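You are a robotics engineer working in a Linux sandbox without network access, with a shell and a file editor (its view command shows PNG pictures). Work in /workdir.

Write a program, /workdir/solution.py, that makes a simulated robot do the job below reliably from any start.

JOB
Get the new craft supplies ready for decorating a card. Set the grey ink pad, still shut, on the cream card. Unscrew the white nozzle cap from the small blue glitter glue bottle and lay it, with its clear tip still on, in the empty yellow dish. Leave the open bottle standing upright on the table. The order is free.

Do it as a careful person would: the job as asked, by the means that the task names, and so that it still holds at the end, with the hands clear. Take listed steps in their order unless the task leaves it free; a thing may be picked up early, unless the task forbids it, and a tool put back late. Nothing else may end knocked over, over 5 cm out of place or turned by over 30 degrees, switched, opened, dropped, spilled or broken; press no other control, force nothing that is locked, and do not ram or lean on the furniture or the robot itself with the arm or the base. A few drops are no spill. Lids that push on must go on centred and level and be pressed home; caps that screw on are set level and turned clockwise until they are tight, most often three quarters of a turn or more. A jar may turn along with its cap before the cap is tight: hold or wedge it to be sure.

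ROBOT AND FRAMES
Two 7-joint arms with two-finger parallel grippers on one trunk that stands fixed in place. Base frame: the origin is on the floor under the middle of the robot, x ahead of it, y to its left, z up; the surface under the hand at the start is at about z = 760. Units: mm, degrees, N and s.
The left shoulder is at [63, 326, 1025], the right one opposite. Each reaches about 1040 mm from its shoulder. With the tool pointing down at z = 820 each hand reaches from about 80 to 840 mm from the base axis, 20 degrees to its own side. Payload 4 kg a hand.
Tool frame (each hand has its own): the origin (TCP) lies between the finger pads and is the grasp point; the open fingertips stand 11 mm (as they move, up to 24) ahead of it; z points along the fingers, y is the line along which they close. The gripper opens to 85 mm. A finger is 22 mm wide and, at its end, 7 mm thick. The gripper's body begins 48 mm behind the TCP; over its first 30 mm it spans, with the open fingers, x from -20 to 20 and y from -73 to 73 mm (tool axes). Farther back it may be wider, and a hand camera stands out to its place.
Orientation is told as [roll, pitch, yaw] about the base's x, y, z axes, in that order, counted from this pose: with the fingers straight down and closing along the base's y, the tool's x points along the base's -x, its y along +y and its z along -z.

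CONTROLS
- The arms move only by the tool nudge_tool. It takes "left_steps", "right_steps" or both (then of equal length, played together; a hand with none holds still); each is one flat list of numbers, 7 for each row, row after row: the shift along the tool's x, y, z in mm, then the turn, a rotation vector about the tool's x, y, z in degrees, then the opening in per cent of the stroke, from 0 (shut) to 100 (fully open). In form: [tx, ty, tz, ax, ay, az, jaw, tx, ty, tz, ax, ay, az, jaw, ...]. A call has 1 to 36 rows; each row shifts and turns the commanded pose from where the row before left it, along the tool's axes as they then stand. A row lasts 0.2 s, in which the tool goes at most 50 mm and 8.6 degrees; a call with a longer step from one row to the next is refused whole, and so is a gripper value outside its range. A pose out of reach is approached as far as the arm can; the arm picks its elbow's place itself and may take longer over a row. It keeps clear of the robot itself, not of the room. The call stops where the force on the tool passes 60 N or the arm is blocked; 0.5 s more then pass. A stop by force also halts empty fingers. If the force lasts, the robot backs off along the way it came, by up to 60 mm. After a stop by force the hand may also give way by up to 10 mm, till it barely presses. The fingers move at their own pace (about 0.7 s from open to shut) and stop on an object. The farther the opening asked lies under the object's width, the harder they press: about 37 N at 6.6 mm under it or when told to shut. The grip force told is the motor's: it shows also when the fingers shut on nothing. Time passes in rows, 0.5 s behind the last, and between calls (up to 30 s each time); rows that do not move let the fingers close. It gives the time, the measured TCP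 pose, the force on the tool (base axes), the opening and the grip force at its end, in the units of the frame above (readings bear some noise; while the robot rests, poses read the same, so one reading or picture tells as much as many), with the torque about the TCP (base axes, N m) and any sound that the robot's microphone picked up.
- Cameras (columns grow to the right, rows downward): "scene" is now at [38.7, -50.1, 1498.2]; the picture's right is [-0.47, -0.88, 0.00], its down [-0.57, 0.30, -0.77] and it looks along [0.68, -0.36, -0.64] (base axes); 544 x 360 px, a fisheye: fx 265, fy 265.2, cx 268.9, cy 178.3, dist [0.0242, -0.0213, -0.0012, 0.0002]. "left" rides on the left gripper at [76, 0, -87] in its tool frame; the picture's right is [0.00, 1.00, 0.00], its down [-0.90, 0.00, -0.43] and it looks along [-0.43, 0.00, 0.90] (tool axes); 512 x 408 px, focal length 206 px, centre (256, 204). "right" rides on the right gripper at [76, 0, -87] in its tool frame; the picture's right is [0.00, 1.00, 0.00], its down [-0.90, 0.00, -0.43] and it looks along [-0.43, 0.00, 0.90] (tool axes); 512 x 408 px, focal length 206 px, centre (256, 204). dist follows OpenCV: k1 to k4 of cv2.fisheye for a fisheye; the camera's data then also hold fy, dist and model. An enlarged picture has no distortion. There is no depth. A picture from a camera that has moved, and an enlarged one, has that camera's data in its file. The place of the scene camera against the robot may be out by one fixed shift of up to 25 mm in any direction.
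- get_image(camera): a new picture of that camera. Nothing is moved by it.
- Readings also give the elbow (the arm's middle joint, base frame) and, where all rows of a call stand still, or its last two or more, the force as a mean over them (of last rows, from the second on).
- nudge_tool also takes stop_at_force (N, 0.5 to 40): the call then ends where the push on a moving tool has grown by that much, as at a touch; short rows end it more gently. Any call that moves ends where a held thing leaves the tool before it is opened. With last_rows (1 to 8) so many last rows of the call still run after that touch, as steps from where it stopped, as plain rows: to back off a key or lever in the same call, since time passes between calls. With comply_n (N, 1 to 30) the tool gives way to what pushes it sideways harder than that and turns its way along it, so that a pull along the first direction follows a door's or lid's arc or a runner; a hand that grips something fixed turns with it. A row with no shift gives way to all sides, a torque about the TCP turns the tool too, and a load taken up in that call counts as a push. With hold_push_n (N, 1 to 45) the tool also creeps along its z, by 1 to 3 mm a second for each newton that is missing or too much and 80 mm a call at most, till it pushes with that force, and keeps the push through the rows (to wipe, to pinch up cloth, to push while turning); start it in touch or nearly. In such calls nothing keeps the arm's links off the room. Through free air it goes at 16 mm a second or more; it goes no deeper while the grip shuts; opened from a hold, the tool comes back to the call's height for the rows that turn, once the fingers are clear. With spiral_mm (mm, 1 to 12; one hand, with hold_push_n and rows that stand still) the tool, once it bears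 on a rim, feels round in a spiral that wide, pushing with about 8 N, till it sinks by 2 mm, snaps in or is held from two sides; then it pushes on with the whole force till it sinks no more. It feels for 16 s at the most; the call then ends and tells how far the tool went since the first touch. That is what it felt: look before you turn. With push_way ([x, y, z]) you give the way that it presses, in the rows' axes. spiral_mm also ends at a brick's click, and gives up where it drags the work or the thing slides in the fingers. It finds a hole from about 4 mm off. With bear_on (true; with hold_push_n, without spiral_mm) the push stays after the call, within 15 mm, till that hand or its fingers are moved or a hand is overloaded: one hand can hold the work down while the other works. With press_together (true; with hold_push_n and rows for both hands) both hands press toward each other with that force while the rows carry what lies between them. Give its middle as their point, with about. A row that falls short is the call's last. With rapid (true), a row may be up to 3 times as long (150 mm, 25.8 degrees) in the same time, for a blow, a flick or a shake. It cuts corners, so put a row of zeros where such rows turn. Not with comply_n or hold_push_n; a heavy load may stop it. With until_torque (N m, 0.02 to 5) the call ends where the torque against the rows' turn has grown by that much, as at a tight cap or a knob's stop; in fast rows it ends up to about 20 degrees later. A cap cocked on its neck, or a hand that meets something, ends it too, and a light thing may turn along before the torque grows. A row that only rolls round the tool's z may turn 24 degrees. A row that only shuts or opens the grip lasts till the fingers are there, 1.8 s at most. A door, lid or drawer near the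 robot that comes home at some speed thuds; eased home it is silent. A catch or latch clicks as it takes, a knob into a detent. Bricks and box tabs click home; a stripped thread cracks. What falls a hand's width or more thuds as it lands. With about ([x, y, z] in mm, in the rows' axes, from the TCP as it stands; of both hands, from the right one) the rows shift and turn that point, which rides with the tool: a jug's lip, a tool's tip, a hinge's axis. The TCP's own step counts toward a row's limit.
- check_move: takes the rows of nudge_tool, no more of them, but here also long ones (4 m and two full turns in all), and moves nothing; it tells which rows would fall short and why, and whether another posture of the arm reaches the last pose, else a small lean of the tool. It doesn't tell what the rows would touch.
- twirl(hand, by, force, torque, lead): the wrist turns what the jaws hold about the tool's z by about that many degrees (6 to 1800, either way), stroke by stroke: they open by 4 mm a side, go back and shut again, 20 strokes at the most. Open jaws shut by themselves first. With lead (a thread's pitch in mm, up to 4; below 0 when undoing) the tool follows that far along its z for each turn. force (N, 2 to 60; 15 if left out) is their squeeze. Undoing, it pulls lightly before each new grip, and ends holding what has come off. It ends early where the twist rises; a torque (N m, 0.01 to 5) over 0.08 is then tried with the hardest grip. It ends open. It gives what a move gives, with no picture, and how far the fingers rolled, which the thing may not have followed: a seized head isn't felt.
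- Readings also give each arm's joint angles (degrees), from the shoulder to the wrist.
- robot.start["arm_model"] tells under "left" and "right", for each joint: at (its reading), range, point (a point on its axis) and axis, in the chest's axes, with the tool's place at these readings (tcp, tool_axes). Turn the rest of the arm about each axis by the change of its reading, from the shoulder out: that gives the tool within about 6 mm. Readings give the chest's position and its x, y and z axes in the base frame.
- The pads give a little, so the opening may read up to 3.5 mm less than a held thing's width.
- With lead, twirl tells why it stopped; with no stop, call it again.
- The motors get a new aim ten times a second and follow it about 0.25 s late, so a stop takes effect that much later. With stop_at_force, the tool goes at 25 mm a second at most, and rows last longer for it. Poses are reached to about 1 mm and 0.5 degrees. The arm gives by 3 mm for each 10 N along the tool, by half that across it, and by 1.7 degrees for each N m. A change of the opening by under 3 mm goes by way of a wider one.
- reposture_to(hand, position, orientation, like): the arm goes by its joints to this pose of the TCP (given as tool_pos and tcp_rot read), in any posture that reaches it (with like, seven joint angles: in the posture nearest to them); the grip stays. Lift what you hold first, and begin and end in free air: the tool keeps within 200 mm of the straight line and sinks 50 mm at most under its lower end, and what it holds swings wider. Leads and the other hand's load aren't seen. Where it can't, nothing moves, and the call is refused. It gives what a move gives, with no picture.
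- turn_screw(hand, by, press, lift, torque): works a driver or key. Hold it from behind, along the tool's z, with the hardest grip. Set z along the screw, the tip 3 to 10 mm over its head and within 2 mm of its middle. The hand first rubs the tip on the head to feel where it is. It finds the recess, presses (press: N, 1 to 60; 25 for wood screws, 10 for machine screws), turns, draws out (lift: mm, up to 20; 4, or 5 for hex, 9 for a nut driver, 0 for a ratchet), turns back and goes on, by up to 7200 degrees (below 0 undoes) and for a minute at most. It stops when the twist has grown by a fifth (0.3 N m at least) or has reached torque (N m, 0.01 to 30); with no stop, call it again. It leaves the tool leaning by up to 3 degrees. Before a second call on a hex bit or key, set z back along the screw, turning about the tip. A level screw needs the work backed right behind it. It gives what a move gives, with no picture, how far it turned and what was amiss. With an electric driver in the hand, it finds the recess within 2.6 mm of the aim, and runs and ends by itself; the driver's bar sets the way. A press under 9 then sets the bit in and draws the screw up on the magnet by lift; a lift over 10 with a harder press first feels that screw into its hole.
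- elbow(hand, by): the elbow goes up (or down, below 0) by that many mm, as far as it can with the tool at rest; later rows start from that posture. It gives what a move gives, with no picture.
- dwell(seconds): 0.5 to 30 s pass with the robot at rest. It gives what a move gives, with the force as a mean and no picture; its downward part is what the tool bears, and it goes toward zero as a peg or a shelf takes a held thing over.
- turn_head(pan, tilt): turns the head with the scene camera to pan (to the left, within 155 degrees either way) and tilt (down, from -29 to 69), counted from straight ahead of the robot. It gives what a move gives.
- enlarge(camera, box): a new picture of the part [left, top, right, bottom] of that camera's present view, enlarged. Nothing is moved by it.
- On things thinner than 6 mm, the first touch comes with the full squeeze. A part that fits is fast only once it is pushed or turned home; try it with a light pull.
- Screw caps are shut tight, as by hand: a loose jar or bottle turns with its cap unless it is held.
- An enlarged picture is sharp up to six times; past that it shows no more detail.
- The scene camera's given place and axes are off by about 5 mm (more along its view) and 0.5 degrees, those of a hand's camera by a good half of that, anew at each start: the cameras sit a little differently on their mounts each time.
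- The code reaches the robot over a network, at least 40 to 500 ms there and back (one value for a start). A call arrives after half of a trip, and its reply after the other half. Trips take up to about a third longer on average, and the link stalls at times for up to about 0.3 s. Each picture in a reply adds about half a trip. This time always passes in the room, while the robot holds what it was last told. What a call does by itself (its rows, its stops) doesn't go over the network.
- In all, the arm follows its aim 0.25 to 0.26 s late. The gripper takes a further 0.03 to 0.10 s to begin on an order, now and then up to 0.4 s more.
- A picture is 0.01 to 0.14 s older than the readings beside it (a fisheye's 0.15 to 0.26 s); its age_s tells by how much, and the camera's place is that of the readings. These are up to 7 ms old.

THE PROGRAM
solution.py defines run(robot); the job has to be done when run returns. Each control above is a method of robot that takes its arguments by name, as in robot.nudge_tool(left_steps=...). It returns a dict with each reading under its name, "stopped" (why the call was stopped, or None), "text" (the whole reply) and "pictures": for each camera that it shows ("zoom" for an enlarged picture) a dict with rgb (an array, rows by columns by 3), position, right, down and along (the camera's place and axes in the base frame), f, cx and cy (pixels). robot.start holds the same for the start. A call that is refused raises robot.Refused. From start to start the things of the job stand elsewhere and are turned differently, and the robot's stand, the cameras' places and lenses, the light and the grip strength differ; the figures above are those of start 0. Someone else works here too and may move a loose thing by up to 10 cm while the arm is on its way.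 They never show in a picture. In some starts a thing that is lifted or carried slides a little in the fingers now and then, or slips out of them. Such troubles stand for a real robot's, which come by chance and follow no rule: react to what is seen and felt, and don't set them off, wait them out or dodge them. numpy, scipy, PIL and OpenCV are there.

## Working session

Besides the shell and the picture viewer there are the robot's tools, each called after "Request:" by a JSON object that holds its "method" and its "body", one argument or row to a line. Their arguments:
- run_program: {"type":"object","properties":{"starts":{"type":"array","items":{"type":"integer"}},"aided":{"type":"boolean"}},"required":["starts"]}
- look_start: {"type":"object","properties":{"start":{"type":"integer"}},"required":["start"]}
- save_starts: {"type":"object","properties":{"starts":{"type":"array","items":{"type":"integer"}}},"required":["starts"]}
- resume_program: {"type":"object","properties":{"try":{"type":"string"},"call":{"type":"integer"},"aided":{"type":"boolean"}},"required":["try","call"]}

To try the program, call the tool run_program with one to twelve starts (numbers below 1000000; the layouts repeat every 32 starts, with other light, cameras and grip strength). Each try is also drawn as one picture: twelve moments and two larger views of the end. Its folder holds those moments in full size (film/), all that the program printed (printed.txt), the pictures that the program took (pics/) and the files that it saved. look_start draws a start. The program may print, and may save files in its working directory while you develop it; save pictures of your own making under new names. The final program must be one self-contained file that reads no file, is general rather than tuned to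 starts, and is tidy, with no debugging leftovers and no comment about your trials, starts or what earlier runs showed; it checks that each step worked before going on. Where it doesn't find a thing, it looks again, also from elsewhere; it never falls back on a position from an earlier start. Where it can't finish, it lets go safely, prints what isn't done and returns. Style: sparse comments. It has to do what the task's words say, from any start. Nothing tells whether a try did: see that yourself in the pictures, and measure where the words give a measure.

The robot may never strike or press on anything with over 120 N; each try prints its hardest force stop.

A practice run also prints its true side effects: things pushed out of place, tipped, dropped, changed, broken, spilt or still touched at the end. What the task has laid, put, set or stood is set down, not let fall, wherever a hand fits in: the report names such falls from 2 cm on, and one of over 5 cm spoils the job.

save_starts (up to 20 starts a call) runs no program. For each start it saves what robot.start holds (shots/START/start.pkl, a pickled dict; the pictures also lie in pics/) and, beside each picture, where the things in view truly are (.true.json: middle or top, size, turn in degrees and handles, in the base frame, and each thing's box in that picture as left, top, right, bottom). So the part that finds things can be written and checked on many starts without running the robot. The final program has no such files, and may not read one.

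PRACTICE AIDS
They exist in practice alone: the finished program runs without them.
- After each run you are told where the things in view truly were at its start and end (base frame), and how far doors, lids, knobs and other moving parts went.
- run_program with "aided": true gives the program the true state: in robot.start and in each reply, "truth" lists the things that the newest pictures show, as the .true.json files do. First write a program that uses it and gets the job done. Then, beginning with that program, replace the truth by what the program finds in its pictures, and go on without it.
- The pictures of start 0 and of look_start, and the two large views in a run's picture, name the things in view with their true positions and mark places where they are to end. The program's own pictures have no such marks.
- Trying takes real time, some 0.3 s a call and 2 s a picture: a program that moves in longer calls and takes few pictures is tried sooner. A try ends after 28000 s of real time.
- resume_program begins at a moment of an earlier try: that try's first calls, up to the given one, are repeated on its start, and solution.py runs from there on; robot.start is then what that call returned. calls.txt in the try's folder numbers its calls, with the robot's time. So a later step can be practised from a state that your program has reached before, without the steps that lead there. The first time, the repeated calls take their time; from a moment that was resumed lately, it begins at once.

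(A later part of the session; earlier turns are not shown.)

```bash
cd /workdir && cat src/b_find.py && cat lib0.py
```

```text
# ---------------------------------------------------------------- finding things

def fit_outlines(view, colour, inside, z, yaws, middle, half, count):
    """Places where a flat outline is filled with a colour: (Thing, median colour) each."""
    step = 2.0
    grid = square(middle, half, step)
    rgb, seen = view.top(view.rgb, grid, z), view.top(view.seen, grid, z) > 0
    hit = colour(rgb) & seen
    evidence = 2.0 * hit - seen
    shapes = [inside(square(0, 100, step, -yaw)) for yaw in yaws]
    rims = [grow(shape, 12 / step) & ~shape for shape in shapes]
    scores = np.array([(correlate(evidence, shape) - correlate(hit, rim)) / shape.sum()
                       for shape, rim in zip(shapes, rims)])
    found = []
    for at in peaks(scores.max(0), 80 / step, count):
        best = scores[:, at[0], at[1]].argmax()
        within = inside((grid - grid[at]) @ spin(yaws[best]))
        shown = (within & seen).sum()
        if shown > 0.35 * shapes[best].sum() and scores[best][at] > 0.2:
            quality = scores[best][at] * shapes[best].sum() / shown
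            found.append((Thing(grid[at], yaws[best], scores[best][at]), quality, rgb[within & hit]))
    return found


def find_cards(view, middle=AREA_MIDDLE, half=AREA_HALF, least=0.8):
    def inside(p):
        return (np.abs(p) < np.divide(CARD_SIZE, 2)).all(-1)

    found = fit_outlines(view, is_pale, inside, TABLE + 1, range(0, 180, 6), middle, half, 4)
    return [(card, quality, np.median(pixels, 0)) for card, quality, pixels in found if quality > least]


def find_dishes(view, middle=AREA_MIDDLE, half=AREA_HALF, least=0.6):
    def inside(p):
        return np.linalg.norm(p, axis=-1) < DISH_RADIUS

    found = fit_outlines(view, is_yellow, inside, TABLE + DISH_HEIGHT, [0], middle, half, 2)
    return [(dish, quality) for dish, quality, _ in found if quality > least]


def pad_lid(step, blur):
    """Brightness of the ink pad's lid: a white label with a title, a line of text and three bars."""
    x, y = np.meshgrid(np.arange(-19.5, 19.6, 0.25), np.arange(-11.5, 11.6, 0.25))
    lid = np.full(x.shape, 0.7, np.float32)
    for x0, x1, y0, y1, shade in ((-19, 19, -7.6, 7.6, 1.0), (-14.3, 3, -1, 6, 0.4), (-17, 5.5, -5.3, -3.2, 0.8),
                                  (8.3, 17.3, 2.8, 6, 0.35), (8.3, 14.7, -1.6, 1.6, 0.35), (8.3, 12, -6, -2.8, 0.35)):
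        lid[(x > x0) & (x < x1) & (y > y0) & (y < y1)] = shade
    lid = cv2.GaussianBlur(lid, None, blur * 4, borderType=cv2.BORDER_REPLICATE)
    ticks = [np.arange(-int(n / step), int(n / step) + 1) * step * 4 + n * 4 for n in (19.5, 11.5)]
    return cv2.remap(lid, *np.float32(np.meshgrid(*ticks)), cv2.INTER_LINEAR)


def match_lid(view, middle, half, step, yaws, z):
    lid = pad_lid(step, 0.8 * step)
    white = cv2.GaussianBlur(view.rgb.min(-1), None, max(0.3, 0.5 * step * view.f / (view.eye[2] - z)))
    best = Thing(middle, 0, -1)
    for yaw in yaws:
        grid = square(middle, half + 20, step, yaw)
        score = cv2.matchTemplate(view.top(white, grid, z), lid, cv2.TM_CCOEFF_NORMED)
        _, top, _, (col, row) = cv2.minMaxLoc(score)
        if top > best.score:
            best = Thing(grid[row + lid.shape[0] // 2, col + lid.shape[1] // 2], yaw, top)
    return best


def fit_pad(view, near, z=TABLE + PAD_HEIGHT):
    pad = match_lid(view, near, 14, 1.0, range(0, 360, 10), z)
    pad = match_lid(view, pad.xy, 3, 0.5, pad.yaw + np.arange(-7, 8), z)
    local = square(0, 14, 1.0)
    rgb = view.top(view.rgb, local @ spin(pad.yaw).T + pad.xy, z)
    lid = np.median(rgb[(np.abs(local[..., 1]) >= 10) & (np.abs(local[..., 1]) <= 13)], 0)
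    label = rgb[np.abs(local[..., 1]) <= 7]
    label = label[label.sum(1) >= np.percentile(label.sum(1), 75)].mean(0)
    return pad, lid, label


def pad_spots(view, middle=AREA_MIDDLE, half=AREA_HALF, count=8):
    """Pale, patterned patches of about the pad's size."""
    step, z = 2.0, TABLE + PAD_HEIGHT
    grid = square(middle, half, step)
    rgb, seen = view.top(view.rgb, grid, z), view.top(view.seen, grid, z) > 0
    r, g, b = np.moveaxis(rgb, -1, 0)
    dull = (b > 0.6 * r) & (b > 0.7 * g) & (r > 0.7 * g) & seen
    disc = np.linalg.norm(square(0, 14, step), axis=-1) <= 14
    disc = disc / disc.sum()
    white = rgb.min(-1)
    mean = correlate(white, disc)
    spread = np.sqrt(np.maximum(correlate(white ** 2, disc) - mean ** 2, 0))
    score = np.float32((correlate(dull, disc) > 0.93) * (mean > 70) * spread)
    return [grid[at] for at in peaks(score, 25 / step, count) if score[at] > 5]


def silhouette(view, xy, outline, base, local, z):
    """Where a round thing standing at xy, with its foot at base, falls on the plane at z."""
    heights, radii = np.array(outline).T
    mask = np.zeros(local.shape[:2], bool)
    for h in np.linspace(heights[0], heights[-1], int(heights[-1] - heights[0]) // 2 + 2):
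        scale = (view.eye[2] - z) / (view.eye[2] - base - h)
        offset = (xy - view.eye[:2]) * (scale - 1)
        mask |= ((local - offset) ** 2).sum(-1) < (np.interp(h, heights, radii) * scale) ** 2
    return mask


def fit_bottle(view, near, step=1.0, half=16):
    z = TABLE + CAP_SEAT
    local = square(0, 60, step)
    grid = square(near, 60 + half, step)
    rgb, seen = view.top(view.rgb, grid, z), view.top(view.seen, grid, z) > 0
    r, g, b = np.moveaxis(rgb, -1, 0)
    blue = np.clip(((b + 3) / (g + 6) - 1.05) * 4, 0, 1) * (b > 0.55 * r) * seen
    white = np.clip((rgb.min(-1) / (rgb.max(-1) + 1) - 0.4) * 5, 0, 1) * np.clip((g - 50) / 30, 0, 1) * seen
    body, neck = (silhouette(view, near, part, TABLE, local, z) for part in ([(22, 11.8)] + BODY[2:], NECK))
    whole = silhouette(view, near, BODY, TABLE, local, z)
    cap, tip = (silhouette(view, near, part, z, local, z) for part in (CAP, TIP))

    def mean(image, mask):
        return cv2.matchTemplate(np.float32(image), np.float32(mask / max(mask.sum(), 1)), cv2.TM_CCORR)

    fits = []
    for capped in (True, False):
        top = cap | tip if capped else neck
        around = grow(body | top, 4 / step) & ~(whole | top)
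        if capped:
            score = (mean(blue - white, body & ~top) + mean(white - blue, cap & ~tip)) / 2 - mean(blue, around) - 0.3 * mean(white, around)
        else:
            score = mean(blue - white, body | neck) - mean(blue, around) - mean(white, cap & ~tip)
        _, best, _, where = cv2.minMaxLoc(score)
        fits.append(Thing(near + (np.array(where) - (len(score) - 1) / 2) * step, 0, best))
    return fits


def bottle_spots(view, count=6):
    r, g, b = np.moveaxis(cv2.GaussianBlur(view.rgb, None, 1.0), -1, 0)
    navy = (b > 1.5 * g + 4) & (b > 1.05 * r) & (view.seen > 0)
    _, _, stats, middles = cv2.connectedComponentsWithStats(np.uint8(grow(navy, 2)))
    spots = []
    for area, pixel in zip(stats[1:, 4], middles[1:]):
        xy = view.on_plane(pixel, TABLE + 36)
        size = area * ((np.append(xy, TABLE + 36) - view.eye) @ view.axes[2] / view.f) ** 2
        if 60 < size < 3000 and np.abs(xy - AREA_MIDDLE).max() < AREA_HALF:
            spots.append((size, xy))
    return [xy for _, xy in sorted(spots, key=lambda s: -s[0])[:count]]
import numpy as np, cv2, pickle, math
from scipy.spatial.transform import Rotation as Rot
R0=np.diag([-1.,1.,-1.])
def rpy2R(r): return Rot.from_euler('xyz',r,degrees=True).as_matrix()@R0
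def R2rpy(R): return Rot.from_matrix(R@R0.T).as_euler('xyz',degrees=True)
def toolR(az,tilt,roll=0):
    # fingers lean by tilt from straight down toward azimuth az; roll 0: camera underneath / behind, 180: camera on top
    return Rot.from_euler('z',az,degrees=True).as_matrix()@Rot.from_euler('y',-tilt,degrees=True).as_matrix()@R0@Rot.from_euler('z',roll,degrees=True).as_matrix()
class Bot:
    def __init__(s,robot):
        s.r=robot; s.last=robot.start; s.jaw={'left':100,'right':100}; s.n=0
    def pose(s,h): return np.array(s.last[h+'_tool_pos'],float),rpy2R(s.last[h+'_tcp_rot'])
    def call(s,name,**k):
        o=getattr(s.r,name)(**k)
        if 'left_tool_pos' in o: s.last=o
        return o
    def rows(s,h,p,R,jaw=None,step=40,turn=7):
        p0,Ra=s.pose(h); R=Ra if R is None else R
        rv=Rot.from_matrix(Ra.T@R).as_rotvec()
        n=max(1,int(np.ceil(max(np.linalg.norm(p-p0)/step,np.degrees(np.linalg.norm(rv))/turn))))
        out=[];Rc=Ra
        if jaw is not None: s.jaw[h]=jaw
        for i in range(n):
            out.append(list(Rc.T@(p-p0)/n)+list(np.degrees(rv)/n)+[s.jaw[h]])
            Rc=Rc@Rot.from_rotvec(rv/n).as_matrix()
        return out
    def move(s,h,p,R=None,jaw=None,step=40,turn=7,**k):
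        p=np.array(p,float)
        rows=s.rows(h,p,R,jaw,step,turn)
        for i in range(0,len(rows),36):
            o=s.call('nudge_tool',**{h+'_steps':[float(v) for r in rows[i:i+36] for v in r]},**k)
            if o['stopped']: break
        print('move',h,np.round(p,1),'->',s.last[h+'_tool_pos'],s.last[h+'_tcp_rot'],'F',s.last[h+'_ft_force'],'w',s.last[h+'_width'],'q',s.last[h+'_joint angles'],o['stopped'],list(o['pictures']))
        return o
    def grip(s,h,jaw):
        s.jaw[h]=jaw
        o=s.call('nudge_tool',**{h+'_steps':[0,0,0,0,0,0,jaw]})
        print('grip',h,jaw,s.last[h+'_width'],s.last[h+'_grasp_force'],s.last[h+'_ft_force'])
        return o
def project(pic,P):
    d=np.asarray(P,float)-pic['position']
    x,y,z=d@pic['right'],d@pic['down'],d@pic['along']
    return np.stack([pic['cx']+pic['f']*x/z,pic['cy']+pic['f']*y/z],-1)
def zoom(b,cam,P,half):
    pic=b.r.get_image(camera=cam)['pictures'][cam]
    u,v=project(pic,P)
    return b.r.enlarge(camera=cam,box=[int(u-half),int(v-half),int(u+half),int(v+half)])
def show(o,names=('glue','cap')):
    for t in o.get('truth',[]):
        if any(n in t['name'] for n in names): print('   T',t['name'],t.get('centre'),t.get('yaw'),t.get('tilt'),t.get('foot_top_z'))
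```

```bash
cd /workdir && cat aided1.py && cat data.py && cat kin.py && cat tmp/t1.py
```

```text
import numpy as np, cv2, pickle, math
from scipy.spatial.transform import Rotation as Rot
R0=np.diag([-1.,1.,-1.])
def rpy2R(r): return Rot.from_euler('xyz',r,degrees=True).as_matrix()@R0
def R2rpy(R): return Rot.from_matrix(R@R0.T).as_euler('xyz',degrees=True)
def toolR(az,tilt,roll=0):
    # fingers lean by tilt from straight down toward azimuth az; roll 0: camera underneath / behind, 180: camera on top
    return Rot.from_euler('z',az,degrees=True).as_matrix()@Rot.from_euler('y',-tilt,degrees=True).as_matrix()@R0@Rot.from_euler('z',roll,degrees=True).as_matrix()
class Bot:
    def __init__(s,robot):
        s.r=robot; s.last=robot.start; s.jaw={'left':100,'right':100}; s.n=0
    def pose(s,h): return np.array(s.last[h+'_tool_pos'],float),rpy2R(s.last[h+'_tcp_rot'])
    def call(s,name,**k):
        o=getattr(s.r,name)(**k)
        if 'left_tool_pos' in o: s.last=o
        return o
    def rows(s,h,p,R,jaw=None,step=40,turn=7):
        p0,Ra=s.pose(h); R=Ra if R is None else R
        rv=Rot.from_matrix(Ra.T@R).as_rotvec()
        n=max(1,int(np.ceil(max(np.linalg.norm(p-p0)/step,np.degrees(np.linalg.norm(rv))/turn))))
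        out=[];Rc=Ra
        if jaw is not None: s.jaw[h]=jaw
        for i in range(n):
            out.append(list(Rc.T@(p-p0)/n)+list(np.degrees(rv)/n)+[s.jaw[h]])
            Rc=Rc@Rot.from_rotvec(rv/n).as_matrix()
        return out
    def move(s,h,p,R=None,jaw=None,step=40,turn=7,**k):
        p=np.array(p,float)
        rows=s.rows(h,p,R,jaw,step,turn)
        for i in range(0,len(rows),36):
            o=s.call('nudge_tool',**{h+'_steps':[float(v) for r in rows[i:i+36] for v in r]},**k)
            if o['stopped']: break
        print('move',h,np.round(p,1),'->',s.last[h+'_tool_pos'],s.last[h+'_tcp_rot'],'F',s.last[h+'_ft_force'],'w',s.last[h+'_width'],'q',s.last[h+'_joint angles'],o['stopped'],list(o['pictures']))
        return o
    def grip(s,h,jaw):
        s.jaw[h]=jaw
        o=s.call('nudge_tool',**{h+'_steps':[0,0,0,0,0,0,jaw]})
        print('grip',h,jaw,s.last[h+'_width'],s.last[h+'_grasp_force'],s.last[h+'_ft_force'])
        return o
def project(pic,P):
    d=np.asarray(P,float)-pic['position']
    x,y,z=d@pic['right'],d@pic['down'],d@pic['along']
    return np.stack([pic['cx']+pic['f']*x/z,pic['cy']+pic['f']*y/z],-1)
def zoom(b,cam,P,half):
    pic=b.r.get_image(camera=cam)['pictures'][cam]
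    u,v=project(pic,P)
    return b.r.enlarge(camera=cam,box=[int(u-half),int(v-half),int(u+half),int(v+half)])
def show(o,names=('glue','cap')):
    for t in o.get('truth',[]):
        if any(n in t['name'] for n in names): print('   T',t['name'],t.get('centre'),t.get('yaw'),t.get('tilt'),t.get('foot_top_z'))
LOG=[]
def snap(b,cam,tag,P=None,half=40):
    o=b.r.get_image(camera=cam); pic=o['pictures'][cam]
    rec=dict(tag=tag,cam=cam,pic=pic,truth=o['truth'],read={k:v for k,v in b.last.items() if k not in('pictures','truth','text','arm_model','scene','left','right')})
    if P is not None:
        u,v=project(pic,P); h=half*pic['f']/((np.array(P)-pic['position'])@pic['along'])
        box=[int(max(0,u-h)),int(max(0,v-h)),int(min(512,u+h)),int(min(408,v+h))]
        try: rec['zoom']=b.r.enlarge(camera=cam,box=box)['pictures']['zoom']
        except b.r.Refused as e: print(e)
    LOG.append(rec); pickle.dump(LOG,open('log.pkl','wb'))
    for t in o['truth']:
        n=t['name'];c=np.array(t.get('centre',t.get('top')),float)
        if n=='ink pad':
            if 'pad' in b.W and np.linalg.norm(c[:2]-b.green)<30: continue
            k='pad'
        elif n=='card blank':
            if c[1]>300: continue
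            k='card'
        else: k={'glitter glue bottle':'bottle','sorting dish':'dish','nozzle cap':'cap'}.get(n)
        if k is None: continue
        if k in b.W and np.linalg.norm(b.W[k][0][:2]-c[:2])>6: print('MOVED',tag,k,b.W[k],c,t['yaw'],t.get('tilt'),'t',o.get('time'))
        b.W[k]=(c,t['yaw'],t.get('tilt'))
def az_from(h,p): return np.degrees(np.arctan2(p[1]-(326 if h=='left' else -326),p[0]-63))
def run(robot):
    b=Bot(robot); b.W={}
    B=[t['centre'] for t in robot.start['truth'] if t['name']=='glitter glue bottle'][0]
    b.green=np.array(B[:2])+[-309,-202]; b.W['bottle']=(np.array(B,float),0,0); b.W['pad']=(np.array(B,float)+[-59,-19,-18],-108,0)
    b.move('right',[400,-150,1040],toolR(0,0))
    b.call('reposture_to',hand='left',position=[400,190,1040],orientation=[0,0,0],like=[-15,15,-30,100,10,70,150])
    snap(b,'left','survey');snap(b,'right','survey')
    b.move('right',[560,-150,1000],toolR(0,15));b.move('left',[560,170,1000],toolR(0,15))
    snap(b,'left','survey');snap(b,'right','survey')
    b.move('right',[430,-380,1040],toolR(0,0))
    for k in range(4):
        P,yaw,tl=b.W['pad']; az=(yaw+90+110)%180-110; R=toolR(az,12)
        b.move('left',[P[0],P[1],786]-R[:,2]*75,R,jaw=75)
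        snap(b,'left','pad hover',P)
        if np.linalg.norm(b.W['pad'][0]-P)>4: continue
        b.move('left',[P[0],P[1],786],R,step=10,stop_at_force=8)
        snap(b,'left','pad at')
        if np.linalg.norm(b.W['pad'][0]-P)>5:
            b.move('left',[P[0],P[1],786]-R[:,2]*75,R,jaw=75);continue
        b.grip('left',30)
        o=b.move('left',[P[0],P[1],816],R,step=10)
        snap(b,'left','pad up')
        C=b.W['card'][0]
        if not o['stopped']: o=b.move('left',[C[0],C[1],816],R,step=20)
        snap(b,'left','pad over')
        C=b.W['card'][0]
        if not o['stopped']: o=b.move('left',[C[0],C[1],816],R,step=20)
        if o['stopped'] or b.last['left_width']<30:
            print('LOST',o['stopped'],b.W['pad']); p,_=b.pose('left'); b.move('left',p+[0,0,80],R,jaw=75);snap(b,'left','pad lost',b.W['pad'][0]);continue
        b.move('left',[C[0],C[1],778],R,step=5,stop_at_force=4)
        b.grip('left',70)
        b.move('left',[C[0],C[1],786]-R[:,2]*100,R)
        snap(b,'left','pad placed',[C[0],C[1],775])
        break
    b.move('left',[560,250,1000],toolR(0,0))
    for k in range(3):
        B=b.W['bottle'][0].copy();B[2]=785; P=b.W['pad'][0]
        a0=np.degrees(np.arctan2(*(B-P)[1::-1])); d=np.linalg.norm((B-P)[:2])
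        az=30 if d>200 else (a0-40 if a0>35 else a0+40)
        R=toolR(az,72,180)
        if k==0: b.call('reposture_to',hand='right',position=list(B-R[:,2]*100+[0,0,130]),orientation=list(R2rpy(R)),like=[25,60,0,100,0,-55,0]); snap(b,'right','bottle far',B,50)
        b.move('right',B-R[:,2]*75,R,jaw=65)
        snap(b,'right','bottle hover',B+[0,0,10],50)
        if np.linalg.norm((b.W['bottle'][0]-B)[:2])>4: continue
        b.move('right',B-R[:,2]*10,R,step=10,stop_at_force=8)
        snap(b,'right','bottle at')
        if np.linalg.norm((b.W['bottle'][0]-B)[:2])>5:
            b.move('right',B-R[:,2]*75,R);continue
        break
    b.grip('right',10)
    v=B[:2]-[63,326];ex=np.linalg.norm(v)-700
    if ex>0:
        p,R=b.pose('right');sh=np.r_[-v/np.linalg.norm(v)*ex,0]
        b.move('right',p+[0,0,3],R);b.move('right',p+sh+[0,0,3],R,step=10);b.move('right',p+sh-[0,0,4],R,step=2,stop_at_force=3)
    snap(b,'right','bottle held')
    B=b.W['bottle'][0]
    R=toolR(az,0,179)
    b.call('reposture_to',hand='left',position=[B[0]-30,B[1]+50,960],orientation=list(R2rpy(R)),like=[-5,45,-40,60,25,80,-40])
    b.move('left',[B[0],B[1],880],toolR(az+40,0,179),jaw=50);snap(b,'left','cap hover',[B[0],B[1],815],25)
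    b.move('left',[B[0],B[1],880],toolR(az-50,0,179),jaw=50);snap(b,'left','cap hover',[B[0],B[1],815],25)
    B=b.W['bottle'][0]
    b.move('left',[B[0],B[1],880],R);b.move('left',[B[0],B[1],832],R,step=10,stop_at_force=6)
    for k in range(3):
        o=b.call('twirl',hand='left',by=-540,force=30,lead=-2.5)
        print(o['stopped'],[l for l in o['text'].split('\n') if not any(w in l for w in ('chest','elbow','head','torque','joint'))])
        if b.last['left_grasp_force']>5: break
    p,R=b.pose('left');b.jaw['left']=5
    b.move('left',p+[0,0,18],R,step=10)
    snap(b,'right','cap off',[B[0],B[1],815],30);snap(b,'left','cap up')
    side=np.array([-np.sin(np.radians(az)),np.cos(np.radians(az)),0])
    b.move('left',p+[0,0,18]+side*50,R,step=15)
    q,Q=b.pose('right')
    b.move('right',q-[0,0,8],Q,step=2,stop_at_force=3);b.grip('right',60)
    q,Q=b.pose('right')
    b.move('right',q-Q[:,2]*70,Q,step=15);snap(b,'right','bottle open',[B[0],B[1],790],45)
    b.move('right',q-Q[:,2]*70+[0,-60,150],Q);b.move('right',[560,-330,1000],toolR(0,60,180))
    D=b.W['dish'][0];R=toolR(0,0)
    p,R=b.pose('left')
    o=b.move('left',[p[0]-120,B[1]-10,850],R,step=20)
    if not o['stopped']: o=b.move('left',[min(D[0],B[0]-270),min(D[1],B[1]-10),825],R,step=20)
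    if not o['stopped']: o=b.move('left',[D[0],D[1],825],R,step=20)
    snap(b,'left','cap over');D=b.W['dish'][0]
    if not o['stopped']: o=b.move('left',[D[0],D[1],825],R,step=20)
    if o['stopped'] or b.last['left_width']<10:
        p,_=b.pose('left'); b.move('left',p+[0,0,90],R,jaw=75);snap(b,'left','cap lost');print('LOST cap',b.W['cap']);snap(b,'left','cap lost',b.W['cap'][0]);return
    b.move('left',[D[0],D[1],780],R,step=5,stop_at_force=3)
    b.grip('left',45)
    b.move('left',[D[0],D[1],900],R);snap(b,'left','cap placed',[D[0],D[1],775],60)
    print(b.W)
import pickle,json,glob,numpy as np,cv2
from lib0 import *
def world(s):
    T={}
    for c in ['scene','left','right']:
        for t in json.load(open(f'shots/{s}/pics/000_{c}.true.json'))['things']:
            p=np.array(t.get('centre',t.get('top')),float)
            if t['name']=='glitter glue bottle': T['bottle']=p
            if t['name']=='sorting dish': T['dish']=p
            if t['name']=='card blank' and p[1]<300: T['card']=p;T['card_yaw']=t['yaw']
    T['pad']=T['bottle']+[-59,-19,-18];T['green']=T['bottle']+[-309,-202,-18];T['pink']=T['bottle']+[-74,338,-27]
    return T
def starts():
    for f in sorted(glob.glob('shots/*/start.pkl'),key=lambda f:int(f.split('/')[1])):
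        s=int(f.split('/')[1]); yield s,pickle.load(open(f,'rb')),world(s%32)
def rect(pic,c,z,half,res,yaw=0):
    a,b=np.meshgrid(np.arange(-half,half,res),np.arange(-half,half,res));t=np.radians(yaw)
    P=np.stack([c[0]+a*np.cos(t)-b*np.sin(t),c[1]+a*np.sin(t)+b*np.cos(t),a*0+z],-1)
    uv=project(pic,P).astype(np.float32)
    return cv2.remap(pic['rgb'],uv[...,0],uv[...,1],1)
import numpy as np,pickle
from scipy.spatial.transform import Rotation as Rot
from scipy.optimize import least_squares
from lib0 import *
class Arm:
    def __init__(s,start,h):
        m=start['arm_model'][h]; s.at=np.array(m['at']); s.rng=np.array(m['range']); s.pt=np.array(m['point'])+start['chest position']; s.ax=np.array(m['axis']); s.ax/=np.linalg.norm(s.ax,axis=1)[:,None]
        s.tcp=np.array(m['tcp'])+start['chest position']; s.R=np.array(m['tool_axes']).T
    def fk(s,q,pts=False):
        R=np.eye(3);t=np.zeros(3);P=[]
        for i in range(7):
            P.append(R@s.pt[i]+t)
            Q=Rot.from_rotvec(s.ax[i]*np.radians(q[i]-s.at[i])).as_matrix()
            t=t+R@(s.pt[i]-Q@s.pt[i]);R=R@Q
        return (R@s.tcp+t,R@s.R,P) if pts else (R@s.tcp+t,R@s.R)
    def ik(s,p,R,q0,w=0.02):
        def f(q):
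            a,B=s.fk(q); return np.r_[a-p,Rot.from_matrix(B@R.T).as_rotvec()*300,w*(q-q0)]
        r=least_squares(f,np.clip(q0,s.rng[:,0]+1.1,s.rng[:,1]-1.1),bounds=(s.rng[:,0]+1,s.rng[:,1]-1))
        return r.x,np.linalg.norm(r.fun[:6])
if __name__=='__main__':
    np.set_printoptions(precision=0,suppress=True,linewidth=160)
    d=pickle.load(open('shots/0/start.pkl','rb'))
    A=Arm(d,'right');L=Arm(d,'left')
    print(L.fk([164.7, -65.0, 139.6, 116.8, 5.0, -50.6, 39.6])[0])
    rng=np.random.default_rng(0)
    for az in (10,35,60):
        R=toolR(az,72,180);p=np.array([739,52,790.])
        S=[]
        for k in range(25):
            q,e=A.ik(p,R,rng.uniform(A.rng[:,0],A.rng[:,1])*.8)
            if e<1:
                P=A.fk(q,True)[2]
                if P[3][2]>1100: S.append((P[3][2],q,P[3]))
        print(az)
        for z,q,el in sorted(S,key=lambda a:-a[0])[:7]: print('  ',q,el)
    for B in [(689,2),(739,52),(739,2),(789,102),(789,52)]:
        for tilt in (0,5,10,15,20):
            az=np.degrees(np.arctan2(B[1]-326,B[0]-63))
            q,e=L.ik(np.array([*B,829.]),toolR(az,tilt),L.at)
            print(B,tilt,q,round(e,1))
    for s in range(0,32,2):
        d=pickle.load(open(f'shots/{s}/start.pkl','rb')); print(d['left_joint angles'],d['right_joint angles'],d['left_tcp_rot'],d['right_tcp_rot'])
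import sys;sys.path.insert(0,'.')
from data import *
exec(open('src/a_head.py').read()+open('src/b_find.py').read())
np.set_printoptions(precision=1,suppress=True,linewidth=200)
import time
S=[];SH={}
for s,d,W in starts():
    for c in('left','right'):
        sh,b=camera_shift(View(d['pictures'][c]),np.array(d[c+'_tool_pos']),rpy2R(d[c+'_tcp_rot']),d[c+'_width']);S.append([*sh,b*10]);SH[s,c]=sh
S=np.array(S);print(S.mean(0),S.std(0),S.min(0),S.max(0))
for s in (1,2,3,8,11,13):
    L=pickle.load(open(f'runs/007_start{s}/log.pkl','rb'));W=world(s);print('==',s,SH[s,'left'],SH[s,'right'])
    for r in L:
        c=r['cam'];R=rpy2R(r['read'][c+'_tcp_rot']);p=np.array(r['read'][c+'_tool_pos']);T={t['name']:np.array(t.get('centre',[0,0,0])[:2]) for t in r['truth']}
        if r['tag']=='survey': print(c,*camera_shift(View(r['pic']),p,R,r['read'][c+'_width']),end=';')
        if r['tag'] in('pad hover','bottle hover','bottle far','cap hover','bottle at'):
            o=[]
            for k in('pic','zoom'):
              if k in r:
                for sh in (0*p,SH[s,c]):
                    v=View(r[k],R@sh)
                    if 'pad' in r['tag']: t=fit_pad(v,W['pad'][:2])[0];e=t.xy-W['pad'][:2];x=t.yaw
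                    else:
                        B=T.get('nozzle cap',T['glitter glue bottle']);t,u=fit_bottle(v,B+[3,-3]);t,u=fit_bottle(v,t.xy,.5,4);e=t.xy-B;x=round(u.score,2)
                    o.append(f'{e@spin(bearing(R[:2,1])-90)} {t.score:.2f} {x}')
            print('\n  ',r['tag'],' | '.join(o),end='')
    print()
```

```bash
cd /workdir && ls runs/007_start2 runs/007_start2/pics | head -80; cat runs/007_start2/printed.txt | cut -c1-260 | head -60; cat tmp/mm.py
```

```text
runs/007_start2:
calls.txt
film
film.png
log.pkl
pics
printed.txt
solution.py

runs/007_start2/pics:
000_left.json
000_left.png
000_right.json
000_right.png
000_scene.json
000_scene.png
003_left.json
003_left.png
004_right.json
004_right.png
008_left.json
008_left.png
009_right.json
009_right.png
013_left.json
013_left.png
014_zoom.json
014_zoom.png
016_left.json
016_left.png
020_left.json
020_left.png
022_left.json
022_left.png
028_left.json
028_left.png
029_zoom.json
029_zoom.png
034_right.json
034_right.png
035_zoom.json
035_zoom.png
037_right.json
037_right.png
038_zoom.json
038_zoom.png
041_right.json
041_right.png
043_right.json
043_right.png
047_left.json
047_left.png
048_zoom.json
048_zoom.png
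051_left.json
051_left.png
052_zoom.json
052_zoom.png
059_right.json
059_right.png
060_zoom.json
060_zoom.png
061_left.json
061_left.png
067_right.json
067_right.png
068_zoom.json
068_zoom.png
075_left.json
075_left.png
081_left.json
081_left.png
082_zoom.json
082_zoom.png
move right [ 400. -150. 1040.] -> [398.9, -150.0, 1040.4] [0.0, -0.1, 0.0] F [-1.1, 0.1, 0.2] w 85.2 q [-11.2, 17.6, -51.6, 93.8, 14.3, 75.4, 137.3] None []
move right [ 560. -150. 1000.] -> [561.8, -150.6, 1000.3] [-0.1, -14.6, -0.1] F [0.1, -0.1, 0.3] w 85.2 q [-4.6, 29.6, -43.4, 86.3, 31.9, 61.9, 134.2] None []
move left [ 560.  170. 1000.] -> [559.4, 169.7, 1000.4] [-0.1, -14.8, -0.1] F [0.2, -1.6, 0.0] w 85.3 q [-0.7, 25.3, -31.6, 88.8, 23.3, 57.6, 142.6] None []
move right [ 430. -380. 1040.] -> [428.3, -379.5, 1039.4] [0.1, -0.6, 0.0] F [-1.0, 0.4, -0.9] w 85.2 q [-47.7, 14.9, -50.2, 96.4, 11.8, 73.7, 175.2] None []
move left [615.2  37.8 859.4] -> [619.3, 37.1, 858.2] [0.2, -11.8, -18.0] F [0.3, 0.3, 0.0] w 64.6 q [13.0, 49.3, -30.9, 74.6, 33.2, 52.9, 147.3] None []
move left [630.  33. 786.] -> [627.0, 34.2, 785.7] [0.1, -11.9, -17.9] F [0.1, -0.6, -0.6] w 64.6 q [14.3, 55.6, -28.0, 75.9, 36.6, 45.3, 144.5] None []
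grip left 30 41.9 40.4 [-0.3, -0.1, 0.5]
move left [630.  33. 816.] -> [629.2, 30.8, 816.6] [0.1, -11.9, -17.9] F [-0.4, -0.1, -0.7] w 41.9 q [14.0, 53.6, -29.6, 73.9, 35.3, 49.3, 145.9] None []
move left [430. -47. 816.] -> [431.5, -45.4, 815.9] [0.0, -11.7, -18.4] F [-0.4, -0.4, 1.2] w 41.9 q [33.2, 41.6, -24.0, 98.7, 37.3, 37.9, 119.0] None []
MOVED pad over pad (array([633.,  30., 799.]), -108.0, 0) [434. -47. 799.] -108.0 1 t None
move left [430. -47. 816.] -> [430.0, -47.4, 816.5] [0.0, -12.2, -17.9] F [-0.5, -0.9, 0.0] w 41.9 q [34.0, 41.3, -23.5, 99.1, 37.6, 37.5, 117.8] None []
move left [430. -47. 778.] -> [429.3, -46.8, 786.8] [0.0, -12.1, -17.9] F [0.4, -0.8, -0.1] w 41.9 q [35.5, 44.1, -21.1, 100.3, 40.3, 33.5, 115.0] stopped in row 8 (left hand): the force on the tool changed by as much as was asked; the commanded pose now lies 
grip left 70 60.1 0.0 [0.9, -0.2, 0.0]
move left [410.2 -40.6 883.8] -> [410.4, -39.4, 883.8] [-0.1, -12.0, -18.0] F [0.6, 1.1, 0.7] w 60.1 q [30.8, 33.9, -29.3, 98.8, 33.0, 45.5, 121.2] None []
move left [ 560.  250. 1000.] -> [561.7, 249.1, 1000.1] [-0.2, 0.1, 0.0] F [0.4, -0.6, -0.5] w 60.1 q [-8.9, 32.7, -31.1, 75.2, 16.4, 76.6, 158.1] None []
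move right [627.2  16.3 808.2] -> [627.6, 15.7, 808.2] [0.2, 72.2, -149.7] F [1.0, 0.5, 0.4] w 55.2 q [20.2, 64.8, -16.0, 117.6, -1.7, -73.5, 15.2] None []
move right [680.8  47.2 788.1] -> [679.7, 47.9, 788.0] [-1.1, 71.8, -151.4] F [-1.7, -0.1, -0.2] w 55.2 q [21.4, 67.9, -15.7, 104.8, -2.7, -63.8, 15.3] None []
grip right 10 24.3 40.9 [-0.2, -0.1, -0.1]
move left [688.  53. 880.] -> [689.1, 53.0, 880.3] [0.0, -0.1, -108.8] F [0.2, 0.3, 0.9] w 42.2 q [18.9, 64.2, -20.2, 31.6, 18.1, 85.9, -100.5] None []
move left [688.  53. 880.] -> [686.9, 54.1, 880.5] [-0.2, -0.1, 161.0] F [-1.0, 0.1, 0.4] w 42.2 q [16.3, 65.3, -32.9, 32.3, 29.8, 87.1, -14.2] None []
move left [688.  53. 880.] -> [688.1, 51.5, 878.6] [0.0, -0.2, -149.0] F [0.3, -0.8, -0.8] w 42.2 q [18.1, 64.8, -24.8, 31.6, 22.2, 86.2, -61.8] None []
move left [688.  53. 832.] -> [687.8, 53.1, 831.0] [-0.1, -0.2, -149.1] F [0.0, -0.9, 0.5] w 42.2 q [16.8, 66.7, -26.0, 36.9, 24.1, 79.9, -63.3] None []
it has come off its thread and is still held ['time: 125.6', 'left_tool_pos: [687.6, 53.3, 842.2]', 'left_tcp_rot: [0.0, -0.9, -49.3]', 'left_ft_force: [-0.2, 1.0, -0.6]', 'left_width: 18.1', 'left_grasp_force: 40.3', 'right_tool_pos: [679.4, 48.8, 789.4]', 'r
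move left [687.6  53.3 860.2] -> [687.0, 53.7, 859.6] [0.0, -0.9, -49.2] F [-0.1, 0.0, 0.6] w 18.1 q [25.8, 61.8, 8.1, 38.1, -7.7, 79.6, -151.4] None []
move left [662.6  96.6 860.2] -> [662.4, 96.1, 860.5] [0.0, -0.9, -49.2] F [0.3, -0.2, -0.2] w 18.1 q [24.1, 54.6, 8.0, 53.8, -7.4, 71.2, -147.9] None []
move right [679.3  48.8 781.2] -> [679.3, 49.0, 788.4] [-1.2, 72.2, -151.1] F [0.3, -0.5, 0.9] w 24.3 q [21.3, 68.1, -15.6, 104.8, -2.0, -64.2, 15.1] stopped in row 4 (right hand): the force on the tool changed by as much as was asked; the commanded pose now l
grip right 60 50.7 0.0 [0.1, -0.5, 0.3]
move right [621.9  15.2 809.8] -> [622.5, 14.7, 810.3] [-1.2, 72.1, -151.1] F [-0.4, -0.2, -0.7] w 50.7 q [20.6, 64.4, -15.9, 118.6, -2.1, -74.2, 14.6] None []
MOVED bottle open cap (array([687.,  53., 845.]), 61.0, 1) [663.  95. 846.] 61.0 1 t None
move right [621.9 -44.8 959.8] -> [620.2, -45.0, 959.3] [-1.2, 72.1, -151.1] F [-0.9, -0.1, 0.7] w 50.7 q [11.1, 39.2, -17.5, 127.5, 1.8, -56.8, 10.7] None []
move right [ 560. -330. 1000.] -> [560.9, -328.7, 1001.7] [0.0, 60.3, 179.9] F [-0.5, -0.9, 1.1] w 50.7 q [-7.0, 12.8, -8.3, 140.5, -3.6, -33.5, 4.0] None []
move left [542.7  43.  850. ] -> [541.3, 43.5, 849.9] [0.1, -0.9, -49.2] F [0.4, 1.0, 0.1] w 18.1 q [35.5, 43.7, 8.9, 79.2, -7.7, 56.8, -155.6] None []
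move left [322. -27. 825.] -> [322.7, -26.1, 825.3] [0.1, -0.9, -49.2] F [-0.2, 0.4, -0.6] w 18.1 q [72.1, 35.6, 27.4, 106.6, -23.3, 42.4, -162.7] None []
move left [322. -27. 825.] -> [322.2, -27.7, 825.2] [0.0, -0.9, -49.3] F [0.3, 1.0, -0.3] w 18.1 q [72.2, 35.7, 27.3, 106.4, -23.3, 42.6, -162.9] None []
MOVED cap over cap (array([663.,  95., 846.]), 61.0, 1) [322. -28. 811.] 60.0 0 t None
move left [322. -27. 825.] -> [322.3, -27.6, 825.2] [0.0, -0.9, -49.3] F [0.1, -0.4, -0.1] w 18.1 q [72.2, 35.7, 27.3, 106.4, -23.3, 42.6, -162.9] None []
move left [322. -27. 780.] -> [322.4, -27.3, 789.3] [0.0, -0.8, -49.2] F [-0.5, 0.0, 1.4] w 18.1 q [70.4, 39.5, 24.9, 107.9, -26.1, 37.4, -160.4] stopped in row 10 (left hand): the force on the tool changed by as much as was asked; the commanded pose now lies 
grip left 45 38.6 0.1 [0.7, 0.4, -0.1]
move left [322. -27. 900.] -> [320.9, -25.0, 902.3] [-0.2, -1.2, -49.7] F [0.3, -0.7, 0.6] w 38.6 q [75.7, 27.9, 31.9, 102.4, -18.2, 53.5, -166.4] None []
{'bottle': (array([688.,  54., 787.]), -31.0, 0), 'pad': (array([433., -48., 770.]), -108.0, 0), 'card': (array([430., -47., 760.]), 177.0, 0), 'dish': (array([322., -27., 770.]), 2.0, 0), 'cap': (array([323., -28., 775.]), 60.0, 0)}
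import sys,cv2,numpy as np
out,cols,w=sys.argv[1],int(sys.argv[2]),int(sys.argv[3])
ims=[]
for f in sys.argv[4:]:
    im=cv2.imread(f); h=int(im.shape[0]*w/im.shape[1]); im=cv2.resize(im,(w,h),interpolation=cv2.INTER_AREA if w<im.shape[1] else cv2.INTER_CUBIC)
    cv2.putText(im,'/'.join(f.split('/')[1::2])[-34:],(3,12),0,0.4,(0,255,0),1); ims.append(im)
H=max(i.shape[0] for i in ims)
ims=[cv2.copyMakeBorder(i,0,H-i.shape[0],0,0,0) for i in ims]
while len(ims)%cols: ims.append(np.zeros_like(ims[0]))
cv2.imwrite(out,np.vstack([np.hstack(ims[i:i+cols]) for i in range(0,len(ims),cols)]))
```

View /workdir/start0/pics/000_scene.png

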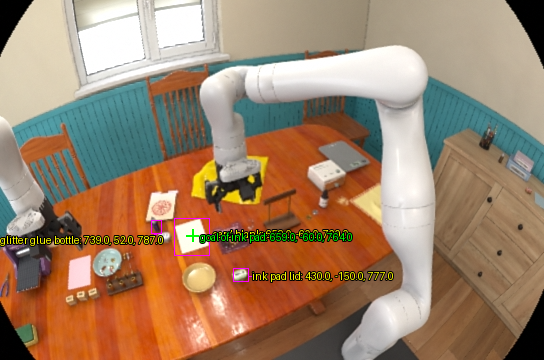

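```bash
cd /workdir && python tmp/mm.py tmp/a.png 3 512 runs/007_start2/pics/{003_left,008_left,009_right,013_left,016_left,022_left,034_right,037_right,041_right,047_left,067_right,081_left}.png
```

```text
(no output)
```

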